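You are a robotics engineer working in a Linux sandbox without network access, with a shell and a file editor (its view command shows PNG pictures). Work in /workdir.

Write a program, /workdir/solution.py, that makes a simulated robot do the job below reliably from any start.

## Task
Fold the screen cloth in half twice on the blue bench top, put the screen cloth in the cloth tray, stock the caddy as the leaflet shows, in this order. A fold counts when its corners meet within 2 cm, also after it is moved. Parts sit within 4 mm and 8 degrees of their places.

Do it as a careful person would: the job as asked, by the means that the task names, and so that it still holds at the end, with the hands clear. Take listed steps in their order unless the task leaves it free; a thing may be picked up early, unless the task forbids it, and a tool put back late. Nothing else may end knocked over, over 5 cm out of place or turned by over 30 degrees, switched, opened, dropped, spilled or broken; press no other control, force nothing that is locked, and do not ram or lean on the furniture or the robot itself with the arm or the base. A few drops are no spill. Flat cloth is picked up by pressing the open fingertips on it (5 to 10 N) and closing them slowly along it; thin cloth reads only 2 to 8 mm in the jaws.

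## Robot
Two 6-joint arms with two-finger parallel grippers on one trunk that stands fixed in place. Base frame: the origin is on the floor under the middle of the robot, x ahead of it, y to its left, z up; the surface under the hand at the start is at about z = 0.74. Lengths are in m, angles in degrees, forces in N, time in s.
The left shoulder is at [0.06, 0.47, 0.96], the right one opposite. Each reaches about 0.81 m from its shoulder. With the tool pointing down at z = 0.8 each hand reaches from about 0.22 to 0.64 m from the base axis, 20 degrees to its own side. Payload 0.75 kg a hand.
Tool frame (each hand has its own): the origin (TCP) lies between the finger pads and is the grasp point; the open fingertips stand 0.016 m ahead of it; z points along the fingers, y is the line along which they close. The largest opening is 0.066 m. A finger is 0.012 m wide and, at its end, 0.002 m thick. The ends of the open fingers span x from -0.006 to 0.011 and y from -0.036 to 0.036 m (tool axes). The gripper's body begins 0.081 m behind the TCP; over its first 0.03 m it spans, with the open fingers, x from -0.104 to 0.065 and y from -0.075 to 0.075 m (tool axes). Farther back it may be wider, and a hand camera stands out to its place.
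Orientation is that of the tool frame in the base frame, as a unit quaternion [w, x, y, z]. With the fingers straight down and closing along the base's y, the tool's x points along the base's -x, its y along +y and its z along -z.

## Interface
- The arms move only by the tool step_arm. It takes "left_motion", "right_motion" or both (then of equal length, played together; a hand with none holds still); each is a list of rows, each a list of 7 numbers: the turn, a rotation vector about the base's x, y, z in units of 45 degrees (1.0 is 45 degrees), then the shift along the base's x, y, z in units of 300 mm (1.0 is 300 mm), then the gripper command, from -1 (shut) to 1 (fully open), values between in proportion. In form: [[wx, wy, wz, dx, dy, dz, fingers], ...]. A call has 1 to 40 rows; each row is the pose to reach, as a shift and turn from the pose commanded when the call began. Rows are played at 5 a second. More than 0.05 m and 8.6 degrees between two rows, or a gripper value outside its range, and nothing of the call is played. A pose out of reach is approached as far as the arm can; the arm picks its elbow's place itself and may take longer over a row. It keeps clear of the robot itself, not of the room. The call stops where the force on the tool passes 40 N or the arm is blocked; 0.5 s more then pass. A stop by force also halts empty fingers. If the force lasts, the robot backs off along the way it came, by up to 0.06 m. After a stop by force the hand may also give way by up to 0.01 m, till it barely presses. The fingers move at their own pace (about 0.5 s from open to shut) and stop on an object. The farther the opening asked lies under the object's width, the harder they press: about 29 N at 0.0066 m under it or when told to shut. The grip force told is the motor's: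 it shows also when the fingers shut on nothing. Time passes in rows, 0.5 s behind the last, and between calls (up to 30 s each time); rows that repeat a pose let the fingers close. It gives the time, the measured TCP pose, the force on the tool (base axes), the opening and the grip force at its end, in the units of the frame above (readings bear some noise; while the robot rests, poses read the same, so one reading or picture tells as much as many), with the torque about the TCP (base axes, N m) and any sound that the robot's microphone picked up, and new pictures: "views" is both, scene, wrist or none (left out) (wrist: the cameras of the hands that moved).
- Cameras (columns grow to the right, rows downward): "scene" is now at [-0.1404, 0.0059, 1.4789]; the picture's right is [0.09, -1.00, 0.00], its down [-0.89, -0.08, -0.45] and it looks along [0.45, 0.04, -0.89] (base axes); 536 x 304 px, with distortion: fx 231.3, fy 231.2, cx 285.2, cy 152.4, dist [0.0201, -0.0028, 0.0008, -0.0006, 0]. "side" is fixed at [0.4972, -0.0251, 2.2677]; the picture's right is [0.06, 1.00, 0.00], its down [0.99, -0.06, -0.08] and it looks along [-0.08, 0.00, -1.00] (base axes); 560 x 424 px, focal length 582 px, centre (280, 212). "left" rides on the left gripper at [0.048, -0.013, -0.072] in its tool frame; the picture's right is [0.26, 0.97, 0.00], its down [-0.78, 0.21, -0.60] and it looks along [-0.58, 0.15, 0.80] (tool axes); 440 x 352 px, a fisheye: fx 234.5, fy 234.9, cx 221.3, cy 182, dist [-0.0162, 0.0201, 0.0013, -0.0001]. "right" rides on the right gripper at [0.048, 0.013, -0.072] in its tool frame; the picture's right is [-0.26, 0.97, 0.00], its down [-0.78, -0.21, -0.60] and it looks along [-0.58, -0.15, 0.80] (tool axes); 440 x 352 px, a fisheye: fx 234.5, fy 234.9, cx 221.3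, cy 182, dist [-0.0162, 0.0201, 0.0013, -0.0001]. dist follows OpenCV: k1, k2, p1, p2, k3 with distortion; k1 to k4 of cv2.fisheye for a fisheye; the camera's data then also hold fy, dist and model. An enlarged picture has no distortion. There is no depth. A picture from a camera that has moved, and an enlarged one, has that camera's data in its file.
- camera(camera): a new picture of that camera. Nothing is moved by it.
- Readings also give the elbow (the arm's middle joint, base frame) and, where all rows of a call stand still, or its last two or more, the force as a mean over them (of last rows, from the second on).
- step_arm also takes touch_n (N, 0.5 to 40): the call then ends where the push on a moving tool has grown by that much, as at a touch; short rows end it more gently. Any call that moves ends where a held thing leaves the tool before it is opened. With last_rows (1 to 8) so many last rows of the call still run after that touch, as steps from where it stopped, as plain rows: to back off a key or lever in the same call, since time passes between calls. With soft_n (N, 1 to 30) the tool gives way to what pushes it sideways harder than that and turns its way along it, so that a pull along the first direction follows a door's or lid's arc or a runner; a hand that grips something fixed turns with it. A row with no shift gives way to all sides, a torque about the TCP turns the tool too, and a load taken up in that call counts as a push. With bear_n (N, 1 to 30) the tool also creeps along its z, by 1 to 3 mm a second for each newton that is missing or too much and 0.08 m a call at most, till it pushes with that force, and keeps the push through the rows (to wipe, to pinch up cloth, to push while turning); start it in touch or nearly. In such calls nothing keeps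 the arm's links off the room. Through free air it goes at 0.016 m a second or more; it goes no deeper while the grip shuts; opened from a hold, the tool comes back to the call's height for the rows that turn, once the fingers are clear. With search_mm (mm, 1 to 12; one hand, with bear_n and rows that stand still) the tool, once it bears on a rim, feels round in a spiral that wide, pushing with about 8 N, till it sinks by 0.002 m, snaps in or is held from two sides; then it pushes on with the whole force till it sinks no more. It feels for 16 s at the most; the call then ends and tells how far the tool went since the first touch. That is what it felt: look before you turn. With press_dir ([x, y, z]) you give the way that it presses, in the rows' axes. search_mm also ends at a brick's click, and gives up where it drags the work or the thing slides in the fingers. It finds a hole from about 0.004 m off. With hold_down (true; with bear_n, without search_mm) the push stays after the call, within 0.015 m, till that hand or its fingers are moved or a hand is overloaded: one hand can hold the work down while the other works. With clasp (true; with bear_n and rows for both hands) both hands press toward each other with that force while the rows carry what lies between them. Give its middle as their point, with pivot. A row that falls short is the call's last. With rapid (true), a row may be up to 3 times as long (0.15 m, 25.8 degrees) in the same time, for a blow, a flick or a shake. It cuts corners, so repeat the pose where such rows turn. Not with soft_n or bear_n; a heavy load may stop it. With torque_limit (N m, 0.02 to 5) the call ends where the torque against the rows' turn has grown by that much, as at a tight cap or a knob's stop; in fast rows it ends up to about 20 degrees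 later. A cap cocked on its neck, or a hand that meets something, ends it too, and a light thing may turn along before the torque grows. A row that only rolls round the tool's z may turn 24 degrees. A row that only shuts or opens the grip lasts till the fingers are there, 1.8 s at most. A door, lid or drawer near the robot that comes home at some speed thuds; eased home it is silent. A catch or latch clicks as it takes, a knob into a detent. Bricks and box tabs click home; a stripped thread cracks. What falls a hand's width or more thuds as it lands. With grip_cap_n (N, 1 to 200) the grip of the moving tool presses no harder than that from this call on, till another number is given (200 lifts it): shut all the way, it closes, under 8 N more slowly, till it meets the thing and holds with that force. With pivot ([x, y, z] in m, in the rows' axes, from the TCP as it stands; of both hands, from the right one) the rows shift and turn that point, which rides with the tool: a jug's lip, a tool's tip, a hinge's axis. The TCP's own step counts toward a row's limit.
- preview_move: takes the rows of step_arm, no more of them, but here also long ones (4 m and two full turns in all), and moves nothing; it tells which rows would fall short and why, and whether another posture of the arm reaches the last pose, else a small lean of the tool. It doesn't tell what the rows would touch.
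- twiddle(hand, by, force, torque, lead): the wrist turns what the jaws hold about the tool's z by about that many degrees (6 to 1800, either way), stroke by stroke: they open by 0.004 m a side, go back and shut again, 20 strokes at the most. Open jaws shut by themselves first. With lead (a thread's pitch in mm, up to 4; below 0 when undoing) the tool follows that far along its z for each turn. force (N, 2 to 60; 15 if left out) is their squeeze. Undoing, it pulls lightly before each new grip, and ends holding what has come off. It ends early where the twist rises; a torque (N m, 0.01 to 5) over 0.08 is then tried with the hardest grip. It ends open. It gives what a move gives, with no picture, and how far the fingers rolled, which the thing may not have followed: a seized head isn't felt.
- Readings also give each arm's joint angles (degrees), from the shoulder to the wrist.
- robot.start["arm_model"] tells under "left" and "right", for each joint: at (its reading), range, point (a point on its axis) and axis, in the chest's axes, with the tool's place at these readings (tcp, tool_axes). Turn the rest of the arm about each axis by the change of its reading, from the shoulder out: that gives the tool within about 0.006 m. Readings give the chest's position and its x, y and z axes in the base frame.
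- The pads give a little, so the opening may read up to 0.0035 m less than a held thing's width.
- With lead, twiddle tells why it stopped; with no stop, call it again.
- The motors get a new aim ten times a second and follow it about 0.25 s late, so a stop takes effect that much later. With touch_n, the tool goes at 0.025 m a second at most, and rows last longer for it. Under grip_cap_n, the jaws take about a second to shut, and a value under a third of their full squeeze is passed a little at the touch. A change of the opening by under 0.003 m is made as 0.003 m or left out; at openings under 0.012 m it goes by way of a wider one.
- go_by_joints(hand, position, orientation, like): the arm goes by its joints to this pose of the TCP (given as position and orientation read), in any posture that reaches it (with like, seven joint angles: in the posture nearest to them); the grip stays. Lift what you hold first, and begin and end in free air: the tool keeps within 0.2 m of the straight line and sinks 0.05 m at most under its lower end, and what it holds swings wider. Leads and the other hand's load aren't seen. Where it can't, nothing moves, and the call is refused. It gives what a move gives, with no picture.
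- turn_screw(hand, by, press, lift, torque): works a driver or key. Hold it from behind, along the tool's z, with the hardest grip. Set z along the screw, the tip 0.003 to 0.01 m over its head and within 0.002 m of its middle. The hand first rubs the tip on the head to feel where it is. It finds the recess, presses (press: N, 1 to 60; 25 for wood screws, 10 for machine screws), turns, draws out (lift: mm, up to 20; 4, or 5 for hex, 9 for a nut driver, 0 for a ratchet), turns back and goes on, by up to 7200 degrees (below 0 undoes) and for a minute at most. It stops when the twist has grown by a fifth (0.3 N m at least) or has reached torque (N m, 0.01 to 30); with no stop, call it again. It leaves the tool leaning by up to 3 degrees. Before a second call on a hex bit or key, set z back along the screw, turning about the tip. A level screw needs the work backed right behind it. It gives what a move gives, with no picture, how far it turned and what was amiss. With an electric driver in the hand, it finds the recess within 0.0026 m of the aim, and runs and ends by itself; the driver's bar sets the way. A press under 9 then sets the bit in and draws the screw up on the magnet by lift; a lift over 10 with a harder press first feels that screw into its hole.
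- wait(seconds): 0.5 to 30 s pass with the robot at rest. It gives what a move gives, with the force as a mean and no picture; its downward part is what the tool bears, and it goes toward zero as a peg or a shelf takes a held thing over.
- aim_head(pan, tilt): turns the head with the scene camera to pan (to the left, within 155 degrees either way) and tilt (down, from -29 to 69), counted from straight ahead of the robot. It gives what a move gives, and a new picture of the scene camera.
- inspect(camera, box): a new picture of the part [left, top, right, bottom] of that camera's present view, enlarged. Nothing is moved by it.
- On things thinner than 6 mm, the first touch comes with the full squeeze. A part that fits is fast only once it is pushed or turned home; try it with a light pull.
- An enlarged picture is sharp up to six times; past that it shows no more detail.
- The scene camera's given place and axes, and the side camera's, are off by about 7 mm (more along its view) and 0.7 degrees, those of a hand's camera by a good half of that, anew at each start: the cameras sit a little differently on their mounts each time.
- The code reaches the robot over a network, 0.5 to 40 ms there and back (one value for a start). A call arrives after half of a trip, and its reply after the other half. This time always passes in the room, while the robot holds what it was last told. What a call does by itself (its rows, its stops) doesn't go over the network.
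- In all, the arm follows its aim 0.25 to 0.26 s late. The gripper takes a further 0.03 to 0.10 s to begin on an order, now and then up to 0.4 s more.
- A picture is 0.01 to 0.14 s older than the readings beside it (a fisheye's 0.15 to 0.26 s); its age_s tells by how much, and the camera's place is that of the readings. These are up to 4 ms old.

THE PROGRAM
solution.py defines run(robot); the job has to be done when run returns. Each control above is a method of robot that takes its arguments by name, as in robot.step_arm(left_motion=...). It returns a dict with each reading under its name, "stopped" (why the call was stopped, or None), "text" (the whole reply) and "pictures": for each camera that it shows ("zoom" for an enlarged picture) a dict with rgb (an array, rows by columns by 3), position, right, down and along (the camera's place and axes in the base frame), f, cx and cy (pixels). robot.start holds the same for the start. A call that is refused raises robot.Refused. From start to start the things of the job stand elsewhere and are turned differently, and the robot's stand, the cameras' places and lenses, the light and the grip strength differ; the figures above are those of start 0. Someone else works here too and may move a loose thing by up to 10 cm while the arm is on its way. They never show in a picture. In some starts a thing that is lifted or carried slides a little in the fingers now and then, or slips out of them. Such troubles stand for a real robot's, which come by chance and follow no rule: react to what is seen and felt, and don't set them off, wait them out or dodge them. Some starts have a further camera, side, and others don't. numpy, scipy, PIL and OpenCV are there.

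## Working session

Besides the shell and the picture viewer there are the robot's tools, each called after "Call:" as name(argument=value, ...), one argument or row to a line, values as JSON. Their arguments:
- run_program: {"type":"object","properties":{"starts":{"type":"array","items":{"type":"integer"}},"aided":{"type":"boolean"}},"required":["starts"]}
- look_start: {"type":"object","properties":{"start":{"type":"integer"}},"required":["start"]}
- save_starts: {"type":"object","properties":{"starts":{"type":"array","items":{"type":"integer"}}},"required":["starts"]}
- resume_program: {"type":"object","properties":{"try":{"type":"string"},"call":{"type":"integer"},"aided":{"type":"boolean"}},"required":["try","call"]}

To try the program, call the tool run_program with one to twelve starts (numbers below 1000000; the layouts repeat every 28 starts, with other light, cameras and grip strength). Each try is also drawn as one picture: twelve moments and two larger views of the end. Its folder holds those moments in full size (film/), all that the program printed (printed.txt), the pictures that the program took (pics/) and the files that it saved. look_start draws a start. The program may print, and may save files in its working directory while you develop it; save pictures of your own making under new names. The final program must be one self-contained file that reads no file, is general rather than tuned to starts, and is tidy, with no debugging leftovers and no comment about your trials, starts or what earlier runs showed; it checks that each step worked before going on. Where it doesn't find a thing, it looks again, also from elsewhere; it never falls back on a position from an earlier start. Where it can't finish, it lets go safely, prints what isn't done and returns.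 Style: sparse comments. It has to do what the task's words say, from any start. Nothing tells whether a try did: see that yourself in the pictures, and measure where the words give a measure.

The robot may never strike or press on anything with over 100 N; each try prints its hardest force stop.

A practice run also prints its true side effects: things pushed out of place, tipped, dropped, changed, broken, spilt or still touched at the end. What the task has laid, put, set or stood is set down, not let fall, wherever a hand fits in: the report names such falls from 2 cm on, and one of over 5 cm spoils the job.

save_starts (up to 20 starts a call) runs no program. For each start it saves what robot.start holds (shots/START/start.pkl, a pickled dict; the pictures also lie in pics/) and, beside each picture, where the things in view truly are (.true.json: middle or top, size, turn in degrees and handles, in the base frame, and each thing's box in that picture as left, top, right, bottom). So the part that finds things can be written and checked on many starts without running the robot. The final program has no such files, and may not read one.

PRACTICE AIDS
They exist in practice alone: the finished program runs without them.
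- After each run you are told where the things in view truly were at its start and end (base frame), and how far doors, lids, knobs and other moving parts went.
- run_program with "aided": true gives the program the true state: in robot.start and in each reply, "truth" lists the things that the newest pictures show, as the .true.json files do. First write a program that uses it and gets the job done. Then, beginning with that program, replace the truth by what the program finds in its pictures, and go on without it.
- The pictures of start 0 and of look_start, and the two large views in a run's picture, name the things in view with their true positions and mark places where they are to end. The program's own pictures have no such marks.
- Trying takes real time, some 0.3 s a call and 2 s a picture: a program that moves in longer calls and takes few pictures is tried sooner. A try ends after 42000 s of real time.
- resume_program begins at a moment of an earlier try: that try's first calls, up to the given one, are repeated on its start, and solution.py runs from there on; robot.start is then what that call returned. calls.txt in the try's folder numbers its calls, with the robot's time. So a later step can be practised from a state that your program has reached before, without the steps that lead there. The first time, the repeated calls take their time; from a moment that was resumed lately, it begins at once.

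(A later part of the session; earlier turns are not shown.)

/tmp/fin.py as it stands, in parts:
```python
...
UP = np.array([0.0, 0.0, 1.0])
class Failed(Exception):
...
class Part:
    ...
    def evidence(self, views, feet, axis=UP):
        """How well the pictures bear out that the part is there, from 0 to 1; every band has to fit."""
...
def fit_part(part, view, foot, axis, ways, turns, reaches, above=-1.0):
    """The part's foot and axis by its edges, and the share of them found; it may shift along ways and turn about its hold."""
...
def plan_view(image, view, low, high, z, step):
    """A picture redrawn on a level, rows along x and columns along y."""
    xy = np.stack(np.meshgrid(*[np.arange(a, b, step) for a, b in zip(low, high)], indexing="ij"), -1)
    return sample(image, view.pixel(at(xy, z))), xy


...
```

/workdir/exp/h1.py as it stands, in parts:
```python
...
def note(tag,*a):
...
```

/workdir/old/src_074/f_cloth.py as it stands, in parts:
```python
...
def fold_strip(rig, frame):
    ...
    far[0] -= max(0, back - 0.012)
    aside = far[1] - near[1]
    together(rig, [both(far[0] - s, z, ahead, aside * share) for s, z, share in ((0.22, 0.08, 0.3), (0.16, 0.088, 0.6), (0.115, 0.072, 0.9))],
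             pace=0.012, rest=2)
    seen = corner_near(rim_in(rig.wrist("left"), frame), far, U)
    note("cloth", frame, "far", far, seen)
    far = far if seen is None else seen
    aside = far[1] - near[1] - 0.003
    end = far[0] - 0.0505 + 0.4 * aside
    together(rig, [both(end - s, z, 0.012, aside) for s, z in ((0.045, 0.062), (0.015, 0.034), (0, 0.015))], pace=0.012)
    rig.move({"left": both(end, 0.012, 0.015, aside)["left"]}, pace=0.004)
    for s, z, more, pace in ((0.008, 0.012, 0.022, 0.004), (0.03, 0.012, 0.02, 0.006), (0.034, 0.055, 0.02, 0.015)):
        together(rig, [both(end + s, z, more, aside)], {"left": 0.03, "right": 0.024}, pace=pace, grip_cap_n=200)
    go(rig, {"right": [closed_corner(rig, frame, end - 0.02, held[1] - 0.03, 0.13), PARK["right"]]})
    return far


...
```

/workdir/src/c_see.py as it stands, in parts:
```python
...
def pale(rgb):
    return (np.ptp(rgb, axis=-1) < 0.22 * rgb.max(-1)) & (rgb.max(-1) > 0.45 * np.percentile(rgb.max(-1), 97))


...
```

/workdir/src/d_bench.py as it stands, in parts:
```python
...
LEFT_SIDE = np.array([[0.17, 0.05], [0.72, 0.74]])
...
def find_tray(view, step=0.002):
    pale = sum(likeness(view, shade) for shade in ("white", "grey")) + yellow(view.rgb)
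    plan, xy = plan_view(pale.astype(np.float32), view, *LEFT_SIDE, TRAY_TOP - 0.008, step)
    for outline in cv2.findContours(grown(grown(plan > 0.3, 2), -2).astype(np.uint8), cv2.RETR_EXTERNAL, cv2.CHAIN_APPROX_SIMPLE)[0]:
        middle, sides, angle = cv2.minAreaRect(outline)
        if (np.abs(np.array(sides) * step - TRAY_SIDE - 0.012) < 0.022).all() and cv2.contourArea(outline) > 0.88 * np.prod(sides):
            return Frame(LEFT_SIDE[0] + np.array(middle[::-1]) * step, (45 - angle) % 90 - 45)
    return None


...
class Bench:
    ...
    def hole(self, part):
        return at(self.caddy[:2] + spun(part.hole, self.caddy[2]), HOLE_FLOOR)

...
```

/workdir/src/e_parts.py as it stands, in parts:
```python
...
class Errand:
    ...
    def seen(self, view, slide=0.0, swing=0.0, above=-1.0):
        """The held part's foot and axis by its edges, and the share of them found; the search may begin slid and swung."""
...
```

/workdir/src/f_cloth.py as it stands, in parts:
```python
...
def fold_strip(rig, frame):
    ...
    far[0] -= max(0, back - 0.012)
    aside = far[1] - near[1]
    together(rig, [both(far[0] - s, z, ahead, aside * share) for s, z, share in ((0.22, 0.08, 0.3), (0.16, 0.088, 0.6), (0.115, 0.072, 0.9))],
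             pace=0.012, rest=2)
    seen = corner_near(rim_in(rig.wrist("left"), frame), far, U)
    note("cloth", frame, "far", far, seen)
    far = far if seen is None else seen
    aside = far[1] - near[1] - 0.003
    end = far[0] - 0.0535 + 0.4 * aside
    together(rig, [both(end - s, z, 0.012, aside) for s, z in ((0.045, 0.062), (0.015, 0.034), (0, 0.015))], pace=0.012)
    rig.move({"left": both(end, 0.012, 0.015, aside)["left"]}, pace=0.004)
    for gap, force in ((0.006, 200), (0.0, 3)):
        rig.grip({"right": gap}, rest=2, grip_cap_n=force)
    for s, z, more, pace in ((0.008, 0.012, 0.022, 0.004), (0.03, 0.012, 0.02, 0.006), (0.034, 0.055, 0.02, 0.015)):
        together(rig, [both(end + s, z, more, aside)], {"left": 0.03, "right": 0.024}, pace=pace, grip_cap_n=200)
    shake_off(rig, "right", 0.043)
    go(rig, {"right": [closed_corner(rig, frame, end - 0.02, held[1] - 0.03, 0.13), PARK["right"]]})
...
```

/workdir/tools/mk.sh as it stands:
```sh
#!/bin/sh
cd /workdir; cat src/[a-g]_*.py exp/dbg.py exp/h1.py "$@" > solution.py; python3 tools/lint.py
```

```bash
cd /workdir && cat src/e_parts.py exp/h1.py exp/dbg.py; cat tools/cs.sh
```

```text
TRAVEL = BENCH + 0.148
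GRIP = 20
TILTS, HEADINGS = np.meshgrid(np.arange(-15, 46, 5.0), np.arange(-160, 161, 10.0), indexing="ij")


def holding(part, foot, heading, tilt):
    return np.r_[foot + UP * part.hold - axes([0, 0, 0, heading, tilt, 0])[:, 0] * PAD_X, heading, tilt, 0]


def postures(bench, part, foot, play):
    """For each tilt, the best pose for holding a standing part, and its merit: its clearance, less tolls."""
    arm = bench.rig.arms["right"]
    angles = np.c_[arm.outward(foot) + HEADINGS.ravel(), -TILTS.ravel()]
    R = Rotation.from_euler("ZY", angles, degrees=True).as_matrix() * [-1, 1, -1]
    tcp = foot + UP * part.hold - R[..., 0] * PAD_X
    points = tcp[:, None] + hand_points("right", part.opening(play)) @ R.transpose(0, 2, 1)
    room = np.full(len(R), 0.012)
    for solid in bench.solids([part]) + [Solid((0, 0), BENCH, (9, 9)), Solid(arm.shoulder, 1.1, radius=0.1)]:
        if solid.distance(at(foot, BENCH)) < 0.16:
            room = np.minimum(room, solid.distance(points).min(1))
    toll = np.zeros(len(R))
    for lift in (0, 0.11):
        wrist = tcp + UP * lift - R[..., 2] * arm.hand_length - arm.shoulder
        out = unit(wrist[:, :2])
        droop = np.arctan2(wrist[:, 2], norm(wrist[:, :2])) - np.arccos(np.minimum(norm(wrist) / 0.605, 1))
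        forward = (R[:, :2, 2] * out).sum(1)
        straight, bent_up = forward * np.cos(droop) + R[:, 2, 2] * np.sin(droop), R[:, 2, 2] * np.cos(droop) - forward * np.sin(droop)
        toll = np.max([toll, norm(wrist) - Arm.REACH + 0.004, 0.17 - norm(wrist[:, :2]), 0.3 * (straight - 0.94), 0.1 * (bent_up + 0.1)], axis=0)
    merit = (room - 2 * toll).reshape(TILTS.shape) - 3e-6 * TILTS ** 2 - 1.2e-7 * HEADINGS ** 2
    return [holding(part, foot, arm.outward(foot) + HEADINGS[0, k], tilt) for k, tilt in zip(merit.argmax(1), TILTS[:, 0])], merit.max(1)


def travel(rig, goal, height, gaps=None):
    """Leads the right hand straight up to a height, and along it till it is over a pose."""
    go(rig, {"right": [raised(pose, max(0, height - pose[2])) for pose in (rig.pose("right"), goal)]}, gaps, rest=2)


def release(rig, gap):
    rig.grip({"right": gap}, rows=2, rest=1, grip_cap_n=200)
    pose = rig.pose("right")
    go(rig, {"right": raised(pose, max(0.005, TRAVEL - pose[2]))}, pace=0.015, rest=2)


def free_spot(bench, part, near, needed=None):
    """A place to stand a part, near a point and clear of the needed points."""
    spots = block([max(bench.edge + 0.04, 0.27), -0.56, BENCH], [0.58, -0.05, BENCH], 0.015)
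    room = [solid.distance(spots) for solid in bench.solids([part])] + [np.full(len(spots), 0.07)]
    if needed is not None:
        room.append(cKDTree(needed[needed[:, 2] < BENCH + part.height + 0.02, :2]).query(spots[:, :2])[0] - 0.01)
    return spots[(np.min(room, axis=0) - 0.03 * norm(spots - near)).argmax()]


class Errand:
    """Taking a part somewhere with the right hand; once it is held, foot and axis place it in the tool's frame."""

    def __init__(self, bench, part):
        self.rig, self.bench, self.part = bench.rig, bench, part
        self.foot = self.axis = self.row = None
        self.rows_tried, self.suspicious = [], True

    def holds(self):
        return self.foot is not None and self.rig.gap("right") > 0.6 * self.part.opening(0)

    def look(self):
        if not self.holds():
            raise Failed(f"the {self.part.name} slipped out of the hand")
        return self.rig.wrist("right")

    def pick(self, goal):
        rig, part = self.rig, self.part
        if part not in self.bench.parts:
            raise Failed(f"the {part.name} is not to be seen standing")
        near = self.bench.parts[part]
        (poses, here), (_, there) = postures(self.bench, part, near, 0.018), postures(self.bench, part, goal, 0.008)
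        tried = sum(0.005 * (np.abs(np.arange(len(here)) - row) < 2) for row in self.rows_tried)
        self.row = (np.minimum(here, there) + 0.3 * (here + there) - tried).argmax()
        self.rows_tried.append(self.row)
        pose = poses[self.row]
        note("---", part.name, pose[3:5], here[self.row] * 1000, there[self.row] * 1000)
        travel(rig, pose, TRAVEL, {"right": part.opening(0.018)})
        view = rig.wrist("right")
        starts = [find_standing(part, [view], near[:2] - 0.02, near[:2] + 0.02)[0], *near + at(block([-0.005] * 2 + [0], [0.005] * 2 + [0], 0.005), 0)]
        foot, share = max((fit_standing(part, view, start) for start in starts), key=lambda fit: fit[1])
        foot = at(foot, BENCH)
        note("stand", part, (foot - near) * 1000, share, part.evidence([view], foot))
        if share < 0.15 or part.evidence([view], foot) < 0.35:
            raise Failed(f"the {part.name} does not stay in its place")
        if self.suspicious and self.bench.is_disturbed(view):
            self.suspicious = False
            raise Failed(f"the things round the {part.name} do not stay in place")
        pose = holding(part, foot, *pose[3:5])
        go(rig, {"right": [raised(pose, TRAVEL - pose[2] - 0.008), pose]}, pace=0.014)
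        foot, share = fit_standing(part, rig.wrist("right"), foot)
        pose = holding(part, foot, *pose[3:5])
        note("down", part, (pose - rig.pose("right"))[:3] * 1000, share)
        if share < 0.2:
            raise Failed(f"the {part.name} is not between the fingers")
        if norm(pose[:3] - rig.pose("right")[:3]) > 0.002:
            go(rig, {"right": pose}, pace=0.004)
        pose = rig.pose("right")
        self.foot, self.axis = (foot - pose[:3]) @ axes(pose) * [1, 0, 1], unit(axes(pose)[2] * [1, 0, 1])
        rig.grip({"right": 0.0}, rows=3, rest=2, grip_cap_n=GRIP)
        note("gap", rig.gap("right") * 1000, rig.reading["right_grip_force"])
        del self.bench.parts[part]

    def seen(self, view, slide=0.0, swing=0.0, above=-1.0):
        """The held part's foot and axis by its edges, and the share of them found; the search may begin slid and swung."""
        p, R = view.tool
        axis = turn([0, np.radians(swing), 0]) @ self.axis
        foot = self.foot + self.axis * self.part.hold - axis * (self.part.hold + slide)
        foot, axis, share = fit_part(self.part, view, p + R @ foot, R @ axis, R.T * [[0.002], [0.001], [0.0015]],
                                     R.T[:2] * np.radians([[1.0], [2.0]]), (0.004, 0.002, 0.0012), above)
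        return (foot - p) @ R, axis @ R, share

    def has_slid(self, view):
        foot, _, share = self.seen(view, above=0.02)
        note("slid", self.part, (foot - self.foot) * 1000, share)
        return norm(foot - self.foot) > 0.003

    def bring(self, goal):
        """Carries the part over a point and sees how it sits in the hand; gives the pose to leave it in, and the picture."""
        poses, merits = postures(self.bench, self.part, goal, 0.008)
        if merits[self.row] < -0.006:
            raise Failed(f"there is no room to leave the {self.part.name}")
        travel(self.rig, poses[self.row], BENCH + 0.125 + self.part.hold)
        view = self.look()
        fits = [self.seen(view, slide, swing) for slide in (0, 0.005, 0.01) for swing in (0, -6, 6)]
        best = max(fits, key=lambda fit: fit[2] + 0.1 * (fit is fits[0]))
        note("held", self.part, (best[0] - self.foot) * 1000, np.degrees(view.tool[1] @ best[1])[:2], " ".join("%.0f" % (100 * f[2]) for f in fits))
        self.foot, self.axis, _ = best
        return poses[self.row], view

    def upright(self, foot, like):
        """The pose, near another, in which the held part stands upright on a point."""
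        R = axes(like)
        lean = np.cross(R @ self.axis, UP)
        R = turn(lean * np.clip(2 - np.radians(3) / (norm(lean) + 1e-9), 0, 1)) @ R
        return pose_of(foot - R @ self.foot, R)

    def see_hole(self, view, reaches):
        """The middle of the part's ring; None if the caddy is not in its place."""
        holes, shares = fit_caddy(view, self.bench.caddy, reaches)
        note("rings", shares * 100)
        if np.sort(shares)[-2] < 0.2 and shares[PARTS.index(self.part)] < 0.45:
            return None
        angle, shift = rigid_fit(np.array([part.hole for part in PARTS]), holes[:, :2])
        self.bench.caddy = np.r_[shift, angle]
        return holes[PARTS.index(self.part)]

    def enter(self, hole, like):
        """Lines the part up and dips it into its hole; gives the pose reached, or None if something was amiss."""
        rig = self.rig
        go(rig, {"right": [self.upright(hole + UP * height, like) for height in (max(0.03, rig.pose("right")[2] - like[2] - 0.045), 0.01)]}, pace=0.015)
        for height in (0.007, 0.006, None):
            view = self.look()
            hole = self.see_hole(view, (0.004, 0.002, 0.0015))
            if hole is None or self.has_slid(view):
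                return None
            off = view.tool[0] + view.tool[1] @ self.foot - hole
            note("over", self.part, off * 1000)
            if norm(off[:2]) < 0.001 or height is None:
                break
            go(rig, {"right": self.upright(hole + UP * height, like)}, pace=0.015)
        pose = self.upright(hole - UP * 0.006, like)
        arrived = rig.move({"right": pose}, pace=0.004) and rig.pose("right")[2] < pose[2] + 0.0025
        note("in", self.part, (rig.pose("right") - pose)[:3] * 1000, rig.reading["right_force"])
        return pose if arrived and not self.has_slid(self.look()) else None

    def insert(self):
        rig, bench, part = self.rig, self.bench, self.part
        self.pick(bench.hole(part))
        for _ in range(5):
            like, view = self.bring(bench.hole(part))
            hole = self.see_hole(view, (0.008, 0.004, 0.002, 0.0015))
            pose = None if hole is None else self.enter(hole, like)
            if hole is None:
                bench.survey(part)
            elif pose is not None:
                go(rig, {"right": raised(pose, -0.0165)}, pace=0.006)
                note("seat", part, (rig.pose("right") - raised(pose, -0.0165))[:3] * 1000, rig.reading["right_force"])
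                self.foot = None
                release(rig, part.opening(0.008))
                view = rig.wrist("right")
                self.see_hole(view, (0.004, 0.002, 0.0015))
                foot, _, share = fit_part(part, view, bench.hole(part), UP, np.diag([0.001, 0.001, 0.003]), [], (0.004, 0.002, 0.0015), 0.03)
                note("left", part, (foot - bench.hole(part)) * 1000, share, part.evidence([view], bench.hole(part)))
                return bench.seated.append(part)
        raise Failed(f"the {part.name} does not go into its hole")

    def set_down(self, spot):
        pose = self.upright(spot, self.bring(spot)[0])
        go(self.rig, {"right": [raised(pose, 0.03), raised(pose, 0.006)]}, pace=0.015)
        self.rig.press({"right": pose}, 3)
        self.foot, self.bench.parts[self.part] = None, spot
        release(self.rig, self.part.opening(0.012))

    def set_aside(self, needed):
        spot = free_spot(self.bench, self.part, self.bench.parts.get(self.part, PARK["right"][:3]), needed)
        self.pick(spot)
        self.set_down(spot)

    def persist(self, work, *details):
        """Does the work; where it goes wrong, the hand is freed and it begins again with a new look."""
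        for last in (False, False, False, True):
            try:
                return work(self, *details)
            except Failed as trouble:
                note("trouble", self.part, trouble)
                if self.holds():
                    self.set_down(free_spot(self.bench, self.part, self.rig.pose("right")[:3]))
                self.foot = None
                release(self.rig, self.part.opening(0.018))
                if last:
                    raise trouble
                self.bench.survey()
RIG=[None]; KEEP={}; NK=[0]
def keep(tag,v,**k):
    cv2.imwrite('s_%s.png'%tag,v.rgb[...,::-1].astype(np.uint8)); d=dict(v.__dict__); d['rgb']=v.rgb.astype(np.uint8); d['likeness']={}
    pickle.dump(dict(view=d,truth=dict(RIG[0].robot.T),**k),open('k_%s.pkl'%tag,'wb'))
_w=Rig.wrist; _z=Rig.zoom
def _wr(self,h,box=None):
    v=_w(self,h,box); keep('%03d%s'%(self.robot.n,h[0]),v); return v
def _zo(self,p):
    v=_z(self,p); keep('%03dz'%self.robot.n,v); return v
Rig.wrist=_wr; Rig.zoom=_zo
mm=lambda a:' '.join('(%s)'%' '.join('%.0f'%(1000*v) for v in r) for r in a)
SC=[None]
def world(rig):
    """truth -> calibrated frame, by the spread cloth"""
    v,T=SC[0]; C=corners_in(rig,v); C=np.array([C[norm(C-t).argmin()] for t in T]); ang,sh=rigid_fit(T,C)
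    return lambda xy: spun(np.array(xy)[...,:2],ang)+sh
_sc=see_cloth
def see_cloth(rig):
    v=_sc(rig)
    if rig.robot.T['screen cloth']['lies_open']>0.95 or SC[0] is None: SC[0]=v,tc(rig)[:,:2]
    return v
def fmt(a): return ' '.join('%.1f'%x if isinstance(x,float) else str(np.round(x,1)) if isinstance(x,np.ndarray) else str(x) for x in a)
def true_off(rig,p):
    t=rig.robot.T[p.name]; C=rig.robot.T['cleaning caddy']; return 'true %s z%.0f t%d'%(((t['centre'][:2]-spun(p.hole,C['yaw'])-C['centre'][:2])*1000).round(1),(t['foot_top_z'][0]-CADDY_TOP)*1000,t['tilt'])
def note(tag,*a):
    rig=RIG[0]; T=rig.robot.T; n='#%d'%rig.robot.n
    if tag=='tray': t=a[0].tray; log('N tray',n,t and ((t.origin-world(rig)(T['cloth tray inside']['top']))*1000).round(),a[0].edge)
    elif tag=='parts':
        to=world(rig); log('N parts',n,'caddy %.2f'%a[1],((a[0].caddy[:2]-to(T['cleaning caddy']['centre']))*1000).round(),' '.join('%.2f/%.0f'%(e,1000*norm(xy[:2]-to(T[p.name]['centre']))) for p,(xy,e) in a[2].items()))
    elif tag=='cloth':
        f=a[0]; rig.zoom(around(f.xy(0.0),0.2)); t=T['screen cloth']; Q=tc(rig)[[3,0,1,2]]; L=np.c_[f.local(world(rig)(Q)),Q[:,2]-0.741]
        ex=[(np.array([np.nan if y is None else y for y in x])*1000) if isinstance(x,(list,np.ndarray)) else x for x in a[2:]]
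        if a[1] in('f1','take','far'): txt=mm([L[1]-L[0],L[2]-L[3]])+' c3,c2 '+mm(L[[0,3],:2])
        else: txt=mm(L[1:]-L[0])+' max %.0f top %.0f c3 '%(1000*norm(Q[:,None]-Q).max(),t['top_z']*1000-740)+mm(L[:1])
        log('C',a[1],n,txt,fmt(ex))
    elif tag=='hang':
        f=a[0]; rig.zoom(around(f.xy(0.0),0.2)); Q=tc(rig)[[3,0,1,2]]; log('N hang',n,mm(np.c_[f.local(world(rig)(Q)),Q[:,2]-0.741]))
    elif tag=='save': save(*a)
    elif tag=='look': rig.wrist(a[0])
    elif tag=='FAILED': log('FAILED',n,*a)
    elif a and isinstance(a[0],Part): log('P',tag,n,fmt([('%.2f'%x if isinstance(x,float) else x) for x in a[1:]]),true_off(rig,a[0]) if tag in('over','left','trouble','slid','held') else '')
    else: log('N',tag,n,fmt(a))
_run=run
BN=[None]; _bi=Bench.__init__
def _binit(self,rig): _bi(self,rig); BN[0]=self
Bench.__init__=_binit
_ri=Rig.__init__
def _init(self,robot): _ri(self,robot); RIG[0]=self
Rig.__init__=_init
def run(robot):
    _run(Spy(robot)); rig=RIG[0]; rig.aim_head(0,50); rig.zoom(area((0.2,-0.6),(0.7,0.6))); T=rig.robot.T; Q=tc(rig); tr=T['cloth tray inside']['top']
    log('R cloth max %.0f xy %.0f off %s'%(1000*norm(Q[:,None]-Q).max(),1000*norm((Q[:,None]-Q)[...,:2]).max(),mm([np.array(T['screen cloth']['centre'])-tr])),'| parts',*['ok' if norm(T[p.name]['centre'][:2]-spun(p.hole,T['cleaning caddy']['yaw'])-T['cleaning caddy']['centre'][:2])<0.004 and T[p.name]['tilt']<8 and abs(T[p.name]['foot_top_z'][0]-0.745)<0.003 else true_off(rig,p) for p in PARTS])
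def plain(o):
    if isinstance(o,Part): return ('Part',o.name)
    if isinstance(o,(View,Frame,Arm)): return (type(o).__name__,{k:({} if k=='likeness' else v) for k,v in o.__dict__.items()})
    return ('raw',o)
def unplain(o):
    if o[0]=='Part': return [p for p in PARTS if p.name==o[1]][0]
    if o[0]=='raw': return o[1]
    x=globals()[o[0]].__new__(globals()[o[0]]); x.__dict__.update(o[1]); return x
def save(tag,b,*more):
    rig=RIG[0]; b=b or BN[0]; rig.grip({'left':rig.arms['left'].order}); log('SAVE',tag,rig.robot.n)
    pickle.dump(dict(x=rig.calibration.x,arms={h:plain(a) for h,a in rig.arms.items()},whole=plain(rig.whole),head=rig.head,reading={k:v for k,v in rig.reading.items() if k!='pictures'},T=rig.robot.T,sc=(plain(SC[0][0]),SC[0][1]),
      parts={p.name:f for p,f in b.parts.items()},seated=[p.name for p in b.seated],caddy=b.caddy,tray=plain(b.tray),edge=b.edge,more=[plain(m) for m in more]),open('state_%s.pkl'%tag,'wb'))
def restore(robot,tag):
    import glob
    d=pickle.load(open(sorted(glob.glob('/workdir/runs/%s_start%d/state_%s.pkl'%(globals().get('FROM','*'),START,tag)))[0],'rb')); rig=RIG[0]=Rig.__new__(Rig); rig.robot=Spy(robot); rig.robot.T=d['T']
    rig.arms={h:unplain(a) for h,a in d['arms'].items()}; rig.calibration=Calibration(rig.arms); rig.calibration.x=d['x']; rig.calibration.solve(0); rig.whole=unplain(d['whole']); rig.head=d['head']; rig.reading=d['reading']; SC[0]=unplain(d['sc'][0]),d['sc'][1]
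    b=Bench(rig); P={p.name:p for p in PARTS}; b.parts={P[n]:f for n,f in d['parts'].items()}; b.seated=[P[n] for n in d['seated']]; b.caddy=d['caddy']; b.tray=unplain(d['tray']); b.edge=d['edge']
    return rig,b,*[unplain(m) for m in d['more']]
import os,time,pickle
np.set_printoptions(precision=4,suppress=True,linewidth=200)
_LOG=open('log.txt','w',buffering=1)
def log(*a): print(*a,file=_LOG)
START=int(os.getcwd().split('start')[-1].split('_')[0]); K=START//28
class Spy:
    def __init__(s,rb): s.rb=rb; s.start=rb.start; s.Refused=rb.Refused; s.T={t['name']:t for t in rb.start.get('truth',[])}; s.T0=dict(s.T); s.n=0
    def __getattr__(s,n):
        def f(**k):
            r=getattr(s.rb,n)(**k); s.n+=1
            for t in r.get('truth',[]) or []:
                o=s.T.get(t['name']); key='centre' if 'centre' in t else 'top'
                if o and key in t and t['name']!='screen cloth' and abs(o[key][2]-t[key][2])<0.002 and abs(t[key][2]-s.T0.get(t['name'],o)[key][2])<0.002 and np.hypot(*(np.array(o[key])-t[key])[:2])>0.008: log('MOVED call',s.n,t['name'],o[key],t[key])
                if o and t['name']=='screen cloth' and min(o['lies_open'],t['lies_open'])>0.95 and np.hypot(*(np.array(o[key])-t[key])[:2])>0.008: log('MOVED call',s.n,t['name'],o[key],t[key])
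                s.T[t['name']]=t
            if r.get('stopped'): log('STOP call',s.n,r['stopped'])
            elif n=='step_arm' and any(w in r['text'] for w in('short','reach','could not','limit')): log('SHORT call',s.n,[l[max(0,max(l.find(w) for w in('short','reach','limit'))-100):][:200] for l in r['text'].split('\n') if any(w in l for w in('short','reach','could not','limit'))][0][-200:])
            return r
        return f
def st(rig,tag,*hs):
    for h in hs or HANDS: log(tag,'#',rig.robot.n,h,rig.pose(h).round(3),'gap',rig.gap(h),'F',rig.reading[h+'_force'],rig.reading[h+'_grip_force'])
def tc(rig): return np.array(rig.robot.T['screen cloth']['own_corners'])

#!/bin/sh
# compact cloth summary of a run
for d in /workdir/runs/$1_*; do echo "== ${d##*start} $(grep -E '^N (closed|again|cling)' $d/log.txt | sed 's/N //; s/#[0-9]* //' | tr '\n' ' ')"; grep -E "^(C (${2:-f1|take|f2|seen|drawn})|R|FAILED|MOVED|P trouble)" $d/log.txt | grep -v "FAILED.*end" | sed "s/'//g; s/  */ /g; s/\.\([] ]\)/\1/g; s/\[ /[/g; s/^C //; s/ top [0-9]*//; s/c3,c2 //" | cut -c1-${3:-125}; done
```

```bash
cd /workdir && grep -h '^P left' runs/150_*/log.txt | awk '{print}' | cut -c1-110 | sed 's/P left #[0-9]* //' | python3 -c "
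import sys,re,numpy as np
R=[]
for l in sys.stdin:
    n=[float(x) for x in re.findall(r'-?\d+\.?\d*',l.split('true')[0])]
    R.append(n)
R=np.array(R); print(len(R)); print(np.percentile(R,[0,2,10,50,90,98,100],axis=0).round(2))
for k in range(8): print(k,R[k::8].min(0),R[k::8].max(0))
"; cat exp/e51.py exp/e61.py exp/arg.py; tools/cs.sh 184 'f2|first|seen|drawn' 110 | head -70
```

```text
96
[[-2.2  -1.9  -2.9   0.1   0.31]
 [-1.83 -1.5  -2.81  0.22  0.36]
 [-1.35 -1.15 -1.9   0.25  0.4 ]
 [-0.4  -0.2   0.35  0.42  0.46]
 [ 0.45  0.75  2.6   0.72  0.56]
 [ 1.11  1.02  4.18  0.75  0.61]
 [ 1.2   1.4   5.4   0.76  0.62]]
0 [-2.1  -1.9  -1.    0.53  0.4 ] [-0.4   0.9   3.4   0.63  0.59]
1 [-1.1  -1.3  -2.9   0.31  0.41] [0.9  0.9  2.6  0.59 0.62]
2 [-1.   -1.2  -2.5   0.22  0.47] [0.4  0.8  1.2  0.42 0.6 ]
3 [-1.7  -1.2  -2.8   0.1   0.43] [0.4  0.6  1.2  0.44 0.52]
4 [-1.3  -1.   -0.4   0.66  0.44] [0.6  0.9  5.4  0.75 0.51]
5 [-0.5  -1.4  -2.9   0.33  0.4 ] [0.5  1.4  2.6  0.53 0.6 ]
6 [-0.7  -1.1  -1.3   0.22  0.42] [1.2  1.   2.8  0.32 0.45]
7 [-2.2  -1.5  -1.1   0.57  0.31] [-0.    1.2   4.9   0.76  0.54]
_dc=do_cloth
def do_cloth(rig,bench,undone):
    try: _dc(rig,bench,undone)
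    except Failed as e: note("FAILED",e)
    undone[:]=['x']; raise Failed('end')
_to=take_open_corner
def take_open_corner(rig,frame,corner): return _to(rig,frame,corner,*A['v'][START%len(A['v'])])
A=dict(v=[(0.040,0.013),(0.043,0.012)])
== 376 closed 7.7 again 7.9 again 8.4 cling [0. 0.] 
f2 #87 (2 5 2) (4 4 14) (-7 -2 16) max 18 c3 (118 69 0) 
first #99 (2 5 2) (6 4 10) (-3 -1 14) max 14 c3 (118 69 0) [123.3 74.3] [-9.5 -6.5]
seen #111 (2 5 2) (6 4 10) (-4 -1 14) max 15 c3 (118 69 0) [123.3 74.3] [-9.8 -6.3] 0.5 9.9
first #133 (3 3 2) (3 1 9) (-7 -3 15) max 17 c3 (74 63 4) [79.8 69.8] [-10.8 -7.3]
seen #143 (3 4 2) (3 2 9) (-8 -2 14) max 17 c3 (75 62 4) [80.5 69.8] [-11.3 -7.3] 0.3 11.8
drawn #166 (3 3 2) (4 -1 7) (-8 -3 6) max 13 c3 (55 70 4) [62.3 76.8] [2 -2.5]
seen #176 (3 2 2) (4 -2 8) (-6 -2 8) max 12 c3 (55 70 4) [61.3 76.8] [-8.5 -5.3] 0.3 8.6
R cloth max 12 xy 10 off (5 32 4) | parts true [-112.4 -265.1] z-29 t0 true [-313.6 -272.2] z-29 t0 true [-295
== 377 closed 4.5 cling [0. 0.] 
f2 #89 (-11 23 0) (-7 24 16) (-15 21 16) max 30 c3 (130 69 0) 
first #102 (-12 23 0) (0 25 12) (-13 24 13) max 30 c3 (130 69 0) [130.4 93.1] [-13.5 -1.8]
seen #113 (-12 24 0) (0 25 12) (-13 25 11) max 30 c3 (130 69 0) [130.4 92.8] [-13 -1] 11.0 5.7
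first #135 (-12 22 0) (-3 25 12) (-18 26 10) max 33 c3 (77 53 4) [80.3 79 ] [-20 0.8]
seen #146 (-13 22 0) (-3 25 12) (-18 26 10) max 33 c3 (77 53 4) [82.3 79.3] [-21.3 0 ] 6.6 16.9
drawn #168 (-15 19 0) (-6 24 12) (-21 24 7) max 33 c3 (51 58 4) [64.3 82.3] [-16.3 1 ]
seen #179 (-15 19 0) (-6 25 10) (-21 24 8) max 33 c3 (51 58 4) [61.3 82.8] [-28 0.5] 6.6 23.6
drawn #202 (-16 17 0) (-7 25 7) (-16 22 13) max 30 c3 (31 65 4) [47.5 90 ] [-26.3 -8.3]
seen #213 (-16 18 0) (-7 26 7) (-19 24 6) max 31 c3 (32 64 4) [42.8 90.5] [-24.3 -1.5] 6.6 19.7
R cloth max 31 xy 31 off (-13 23 5) | parts true [-167 -286.8] z-29 t0 true [-164.1 7.9] z-29 t0 true [-244 -7
== 378 closed 4.2 cling [0. 0.] 
f2 #103 (2 7 2) (-0 7 18) (-3 -3 20) max 21 c3 (92 66 0) 
first #114 (2 7 2) (6 7 12) (1 -1 16) max 16 c3 (92 66 0) [99.4 74.1] [-5.8 -8.8]
seen #125 (2 6 2) (7 7 12) (2 -1 15) max 16 c3 (91 67 0) [99.4 74.8] [-5.8 -8 ] 2.3 6.5
first #147 (4 4 2) (3 5 12) (-9 1 16) max 19 c3 (74 68 4) [79 74.5] [-14 -3.5]
seen #158 (4 3 2) (3 5 12) (-9 1 16) max 19 c3 (74 68 4) [79 74.8] [-14 -4] 1.4 13.1
drawn #181 (3 3 2) (4 5 11) (-10 1 17) max 20 c3 (57 73 4) [65 79] [-2 0.5]
seen #193 (3 4 2) (4 6 9) (-9 3 16) max 19 c3 (57 72 4) [64 79] [-11 -5.5] 1.4 10.4
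R cloth max 19 xy 13 off (-2 17 4) | parts true [-269.9 3.5] z-29 t0 true [-174.3 -120.7] z-29 t0 true [-254.9
== 379 closed 4.7 cling [0. 0.] 
f2 #88 (4 5 2) (-3 2 17) (-13 -0 20) max 25 c3 (124 60 0) 
first #98 (4 5 2) (3 1 12) (-1 -1 13) max 13 c3 (124 60 0) [127 66.5] [-5.2 -7 ]
seen #108 (4 5 2) (3 2 12) (-1 -0 13) max 13 c3 (124 60 0) [126.8 66.7] [-6 -5.8] 0.0 6.6
first #130 (4 4 2) (2 2 11) (-9 3 13) max 17 c3 (78 70 4) [80.8 75.8] [-12.8 -2.3]
seen #139 (4 4 2) (2 1 11) (-9 3 13) max 17 c3 (78 71 4) [81 76] [-13 -2.8] 0.0 13.0
drawn #161 (3 5 2) (2 2 11) (-7 4 17) max 19 c3 (66 77 4) [69.8 82.8] [-11.5 -2.5]
seen #172 (3 5 2) (3 2 10) (-5 6 13) max 15 c3 (66 77 4) [69 83.3] [-8 -2.5] 0.0 8.0
R cloth max 15 xy 9 off (6 18 4) | parts true [-268.5 112.6] z-29 t0 true [-68.5 -273.7] z-29 t0 true [-278.5 
== 380 closed 4.6 cling [0. 0.] 
f2 #86 (3 6 2) (-3 3 19) (-7 -4 20) max 23 c3 (126 59 0) 
first #97 (3 6 2) (3 5 13) (-0 -2 16) max 16 c3 (126 59 0) [128.6 66.4] [-3.7 -9.5]
seen #108 (3 6 2) (4 5 13) (-1 -1 15) max 15 c3 (126 59 0) [128.6 66.2] [-4.8 -8.8] 0.0 7.5
first #131 (3 4 2) (2 3 14) (-11 4 15) max 19 c3 (80 61 4) [83.3 68.8] [-13.5 -3 ]
seen #141 (2 5 2) (1 3 14) (-12 5 15) max 20 c3 (81 60 4) [84 68.8] [-14.8 -2.8] 0.0 14.8
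drawn #164 (3 4 2) (3 3 11) (-9 6 13) max 17 c3 (62 64 4) [67.8 71.8] [-11.5 -1.3]
seen #174 (3 4 2) (4 3 10) (-13 8 6) max 18 c3 (62 63 4) [66.5 72.5] [-9.8 -2 ] 0.0 9.8
R cloth max 18 xy 18 off (-1 27 4) | parts true [-245.8 161.5] z-29 t0 true [-220 121.3] z-29 t0 true [-112.7 
== 381 closed 3.8 cling [0. 0.] 
f2 #83 (3 4 1) (0 0 17) (-5 -2 19) max 21 c3 (125 60 0) 
first #95 (3 4 1) (7 0 12) (2 0 16) max 16 c3 (125 60 0) [131.6 64.8] [-4.8 -6.8]
seen #106 (3 4 1) (7 0 12) (3 0 14) max 14 c3 (125 60 0) [132.3 64.6] [-4.7 -6 ] 2.5 4.2
first #128 (4 4 2) (3 0 11) (-8 2 14) max 17 c3 (74 69 4) [78.3 75 ] [-12.3 -3.8]
seen #138 (3 4 2) (3 0 11) (-8 2 14) max 16 c3 (74 68 4) [78.3 75 ] [-11.8 -4.3] 1.5 10.8
R cloth max 16 xy 11 off (0 14 4) | parts true [-255.5 85.6] z-29 t0 true [-160.5 -196.7] z-29 t0 true [-317.5
== 382 closed 8.2 again 5.8 cling [0.8 0. ] cling [0.9 0. ] cling [0.1 0. ] 
f2 #114 (-1 12 1) (-1 7 19) (-4 5 20) max 21 c3 (130 70 0) 
first #124 (-1 12 1) (-0 7 18) (-2 5 18) max 19 c3 (130 70 0) [129.7 81.1] [-2.5 -8.8]
seen #133 (-2 12 1) (7 9 12) (2 6 15) max 17 c3 (130 70 0) [137 81.1] [-6.7 -7.3] 10.8 4.3
first #154 (2 8 1) (2 7 12) (-3 6 14) max 16 c3 (68 55 4) [70.5 65.5] [-7 -5]
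seen #163 (2 8 2) (2 7 12) (-3 5 13) max 14 c3 (68 55 4) [69.8 65.5] [-6 -4.5] 6.5 2.1
R cloth max 14 xy 8 off (-12 18 4) | parts true [-204.1 -198.7] z-29 t0 true [-279.4 -285.3] z-29 t0 true [-29
== 383 closed 4.6 cling [0.4 0. ] 
f2 #84 (-0 8 2) (0 4 17) (-4 -1 19) max 19 c3 (104 79 0) 
first #95 (-0 8 2) (4 5 12) (2 1 14) max 14 c3 (104 79 0) [111.8 86.3] [-5.5 -7.3]
seen #105 (1 8 2) (5 5 12) (2 2 14) max 14 c3 (103 79 0) [111.3 86.8] [-5.8 -7.5] 0.0 7.3
first #127 (0 7 2) (1 4 12) (-12 4 13) max 18 c3 (63 75 4) [72.8 83.3] [-21.5 -4.5]
seen #137 (-1 7 1) (1 5 12) (-12 6 12) max 18 c3 (63 75 4) [73 85.3] [-20.3 -5.3] 0.0 20.4
drawn #160 (-1 7 2) (1 6 10) (-6 -9 23) max 27 c3 (48 81 4) [58.8 90.8] [-4.3 -17.5]
seen #170 (-1 7 2) (1 6 10) (-6 -7 22) max 25 c3 (48 81 4) [57.8 91 ] [-4.3 -15.8] 0.0 13.4
drawn #193 (0 7 1) (2 7 11) (-11 -3 26) max 29 c3 (46 86 4) [52.8 95.5] [-22 -8.8]
```

```bash
cd /workdir && python3 - <<'E'
import re
def sub(f,a,b):
    s=open(f).read(); assert s.count(a)==1,(f,a,s.count(a)); open(f,'w').write(s.replace(a,b))
sub('src/f_cloth.py','end = far[0] - 0.0535 + 0.4 * aside','end = far[0] - 0.0505 + 0.4 * aside')
sub('src/d_bench.py','plan, xy = plan_view(pale.astype(np.float32), view, *LEFT_SIDE','plan, _ = plan_view(pale.astype(np.float32), view, *LEFT_SIDE')
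sub('src/e_parts.py','''        foot, _, share = self.seen(view, above=0.02)
        note("slid", self.part, (foot - self.foot) * 1000, share)
''','''        foot = self.seen(view, above=0.02)[0]
        note("slid", self.part, (foot - self.foot) * 1000)
''')
sub('src/e_parts.py','''                foot, _, share = fit_part(part, view, bench.hole(part), UP, np.diag([0.001, 0.001, 0.003]), [], (0.004, 0.002, 0.0015), 0.03)
                note("left", part, (foot - bench.hole(part)) * 1000, share, part.evidence([view], bench.hole(part)))
                return bench.seated.append(part)
''','''                note("left", part, part.evidence([view], bench.hole(part)))
                if part.evidence([view], bench.hole(part)) < 0.18:
                    raise Failed(f"the {part.name} does not sit in its hole")
                return bench.seated.append(part)
''')
E
tools/mk.sh
```

```text
(no output)
```

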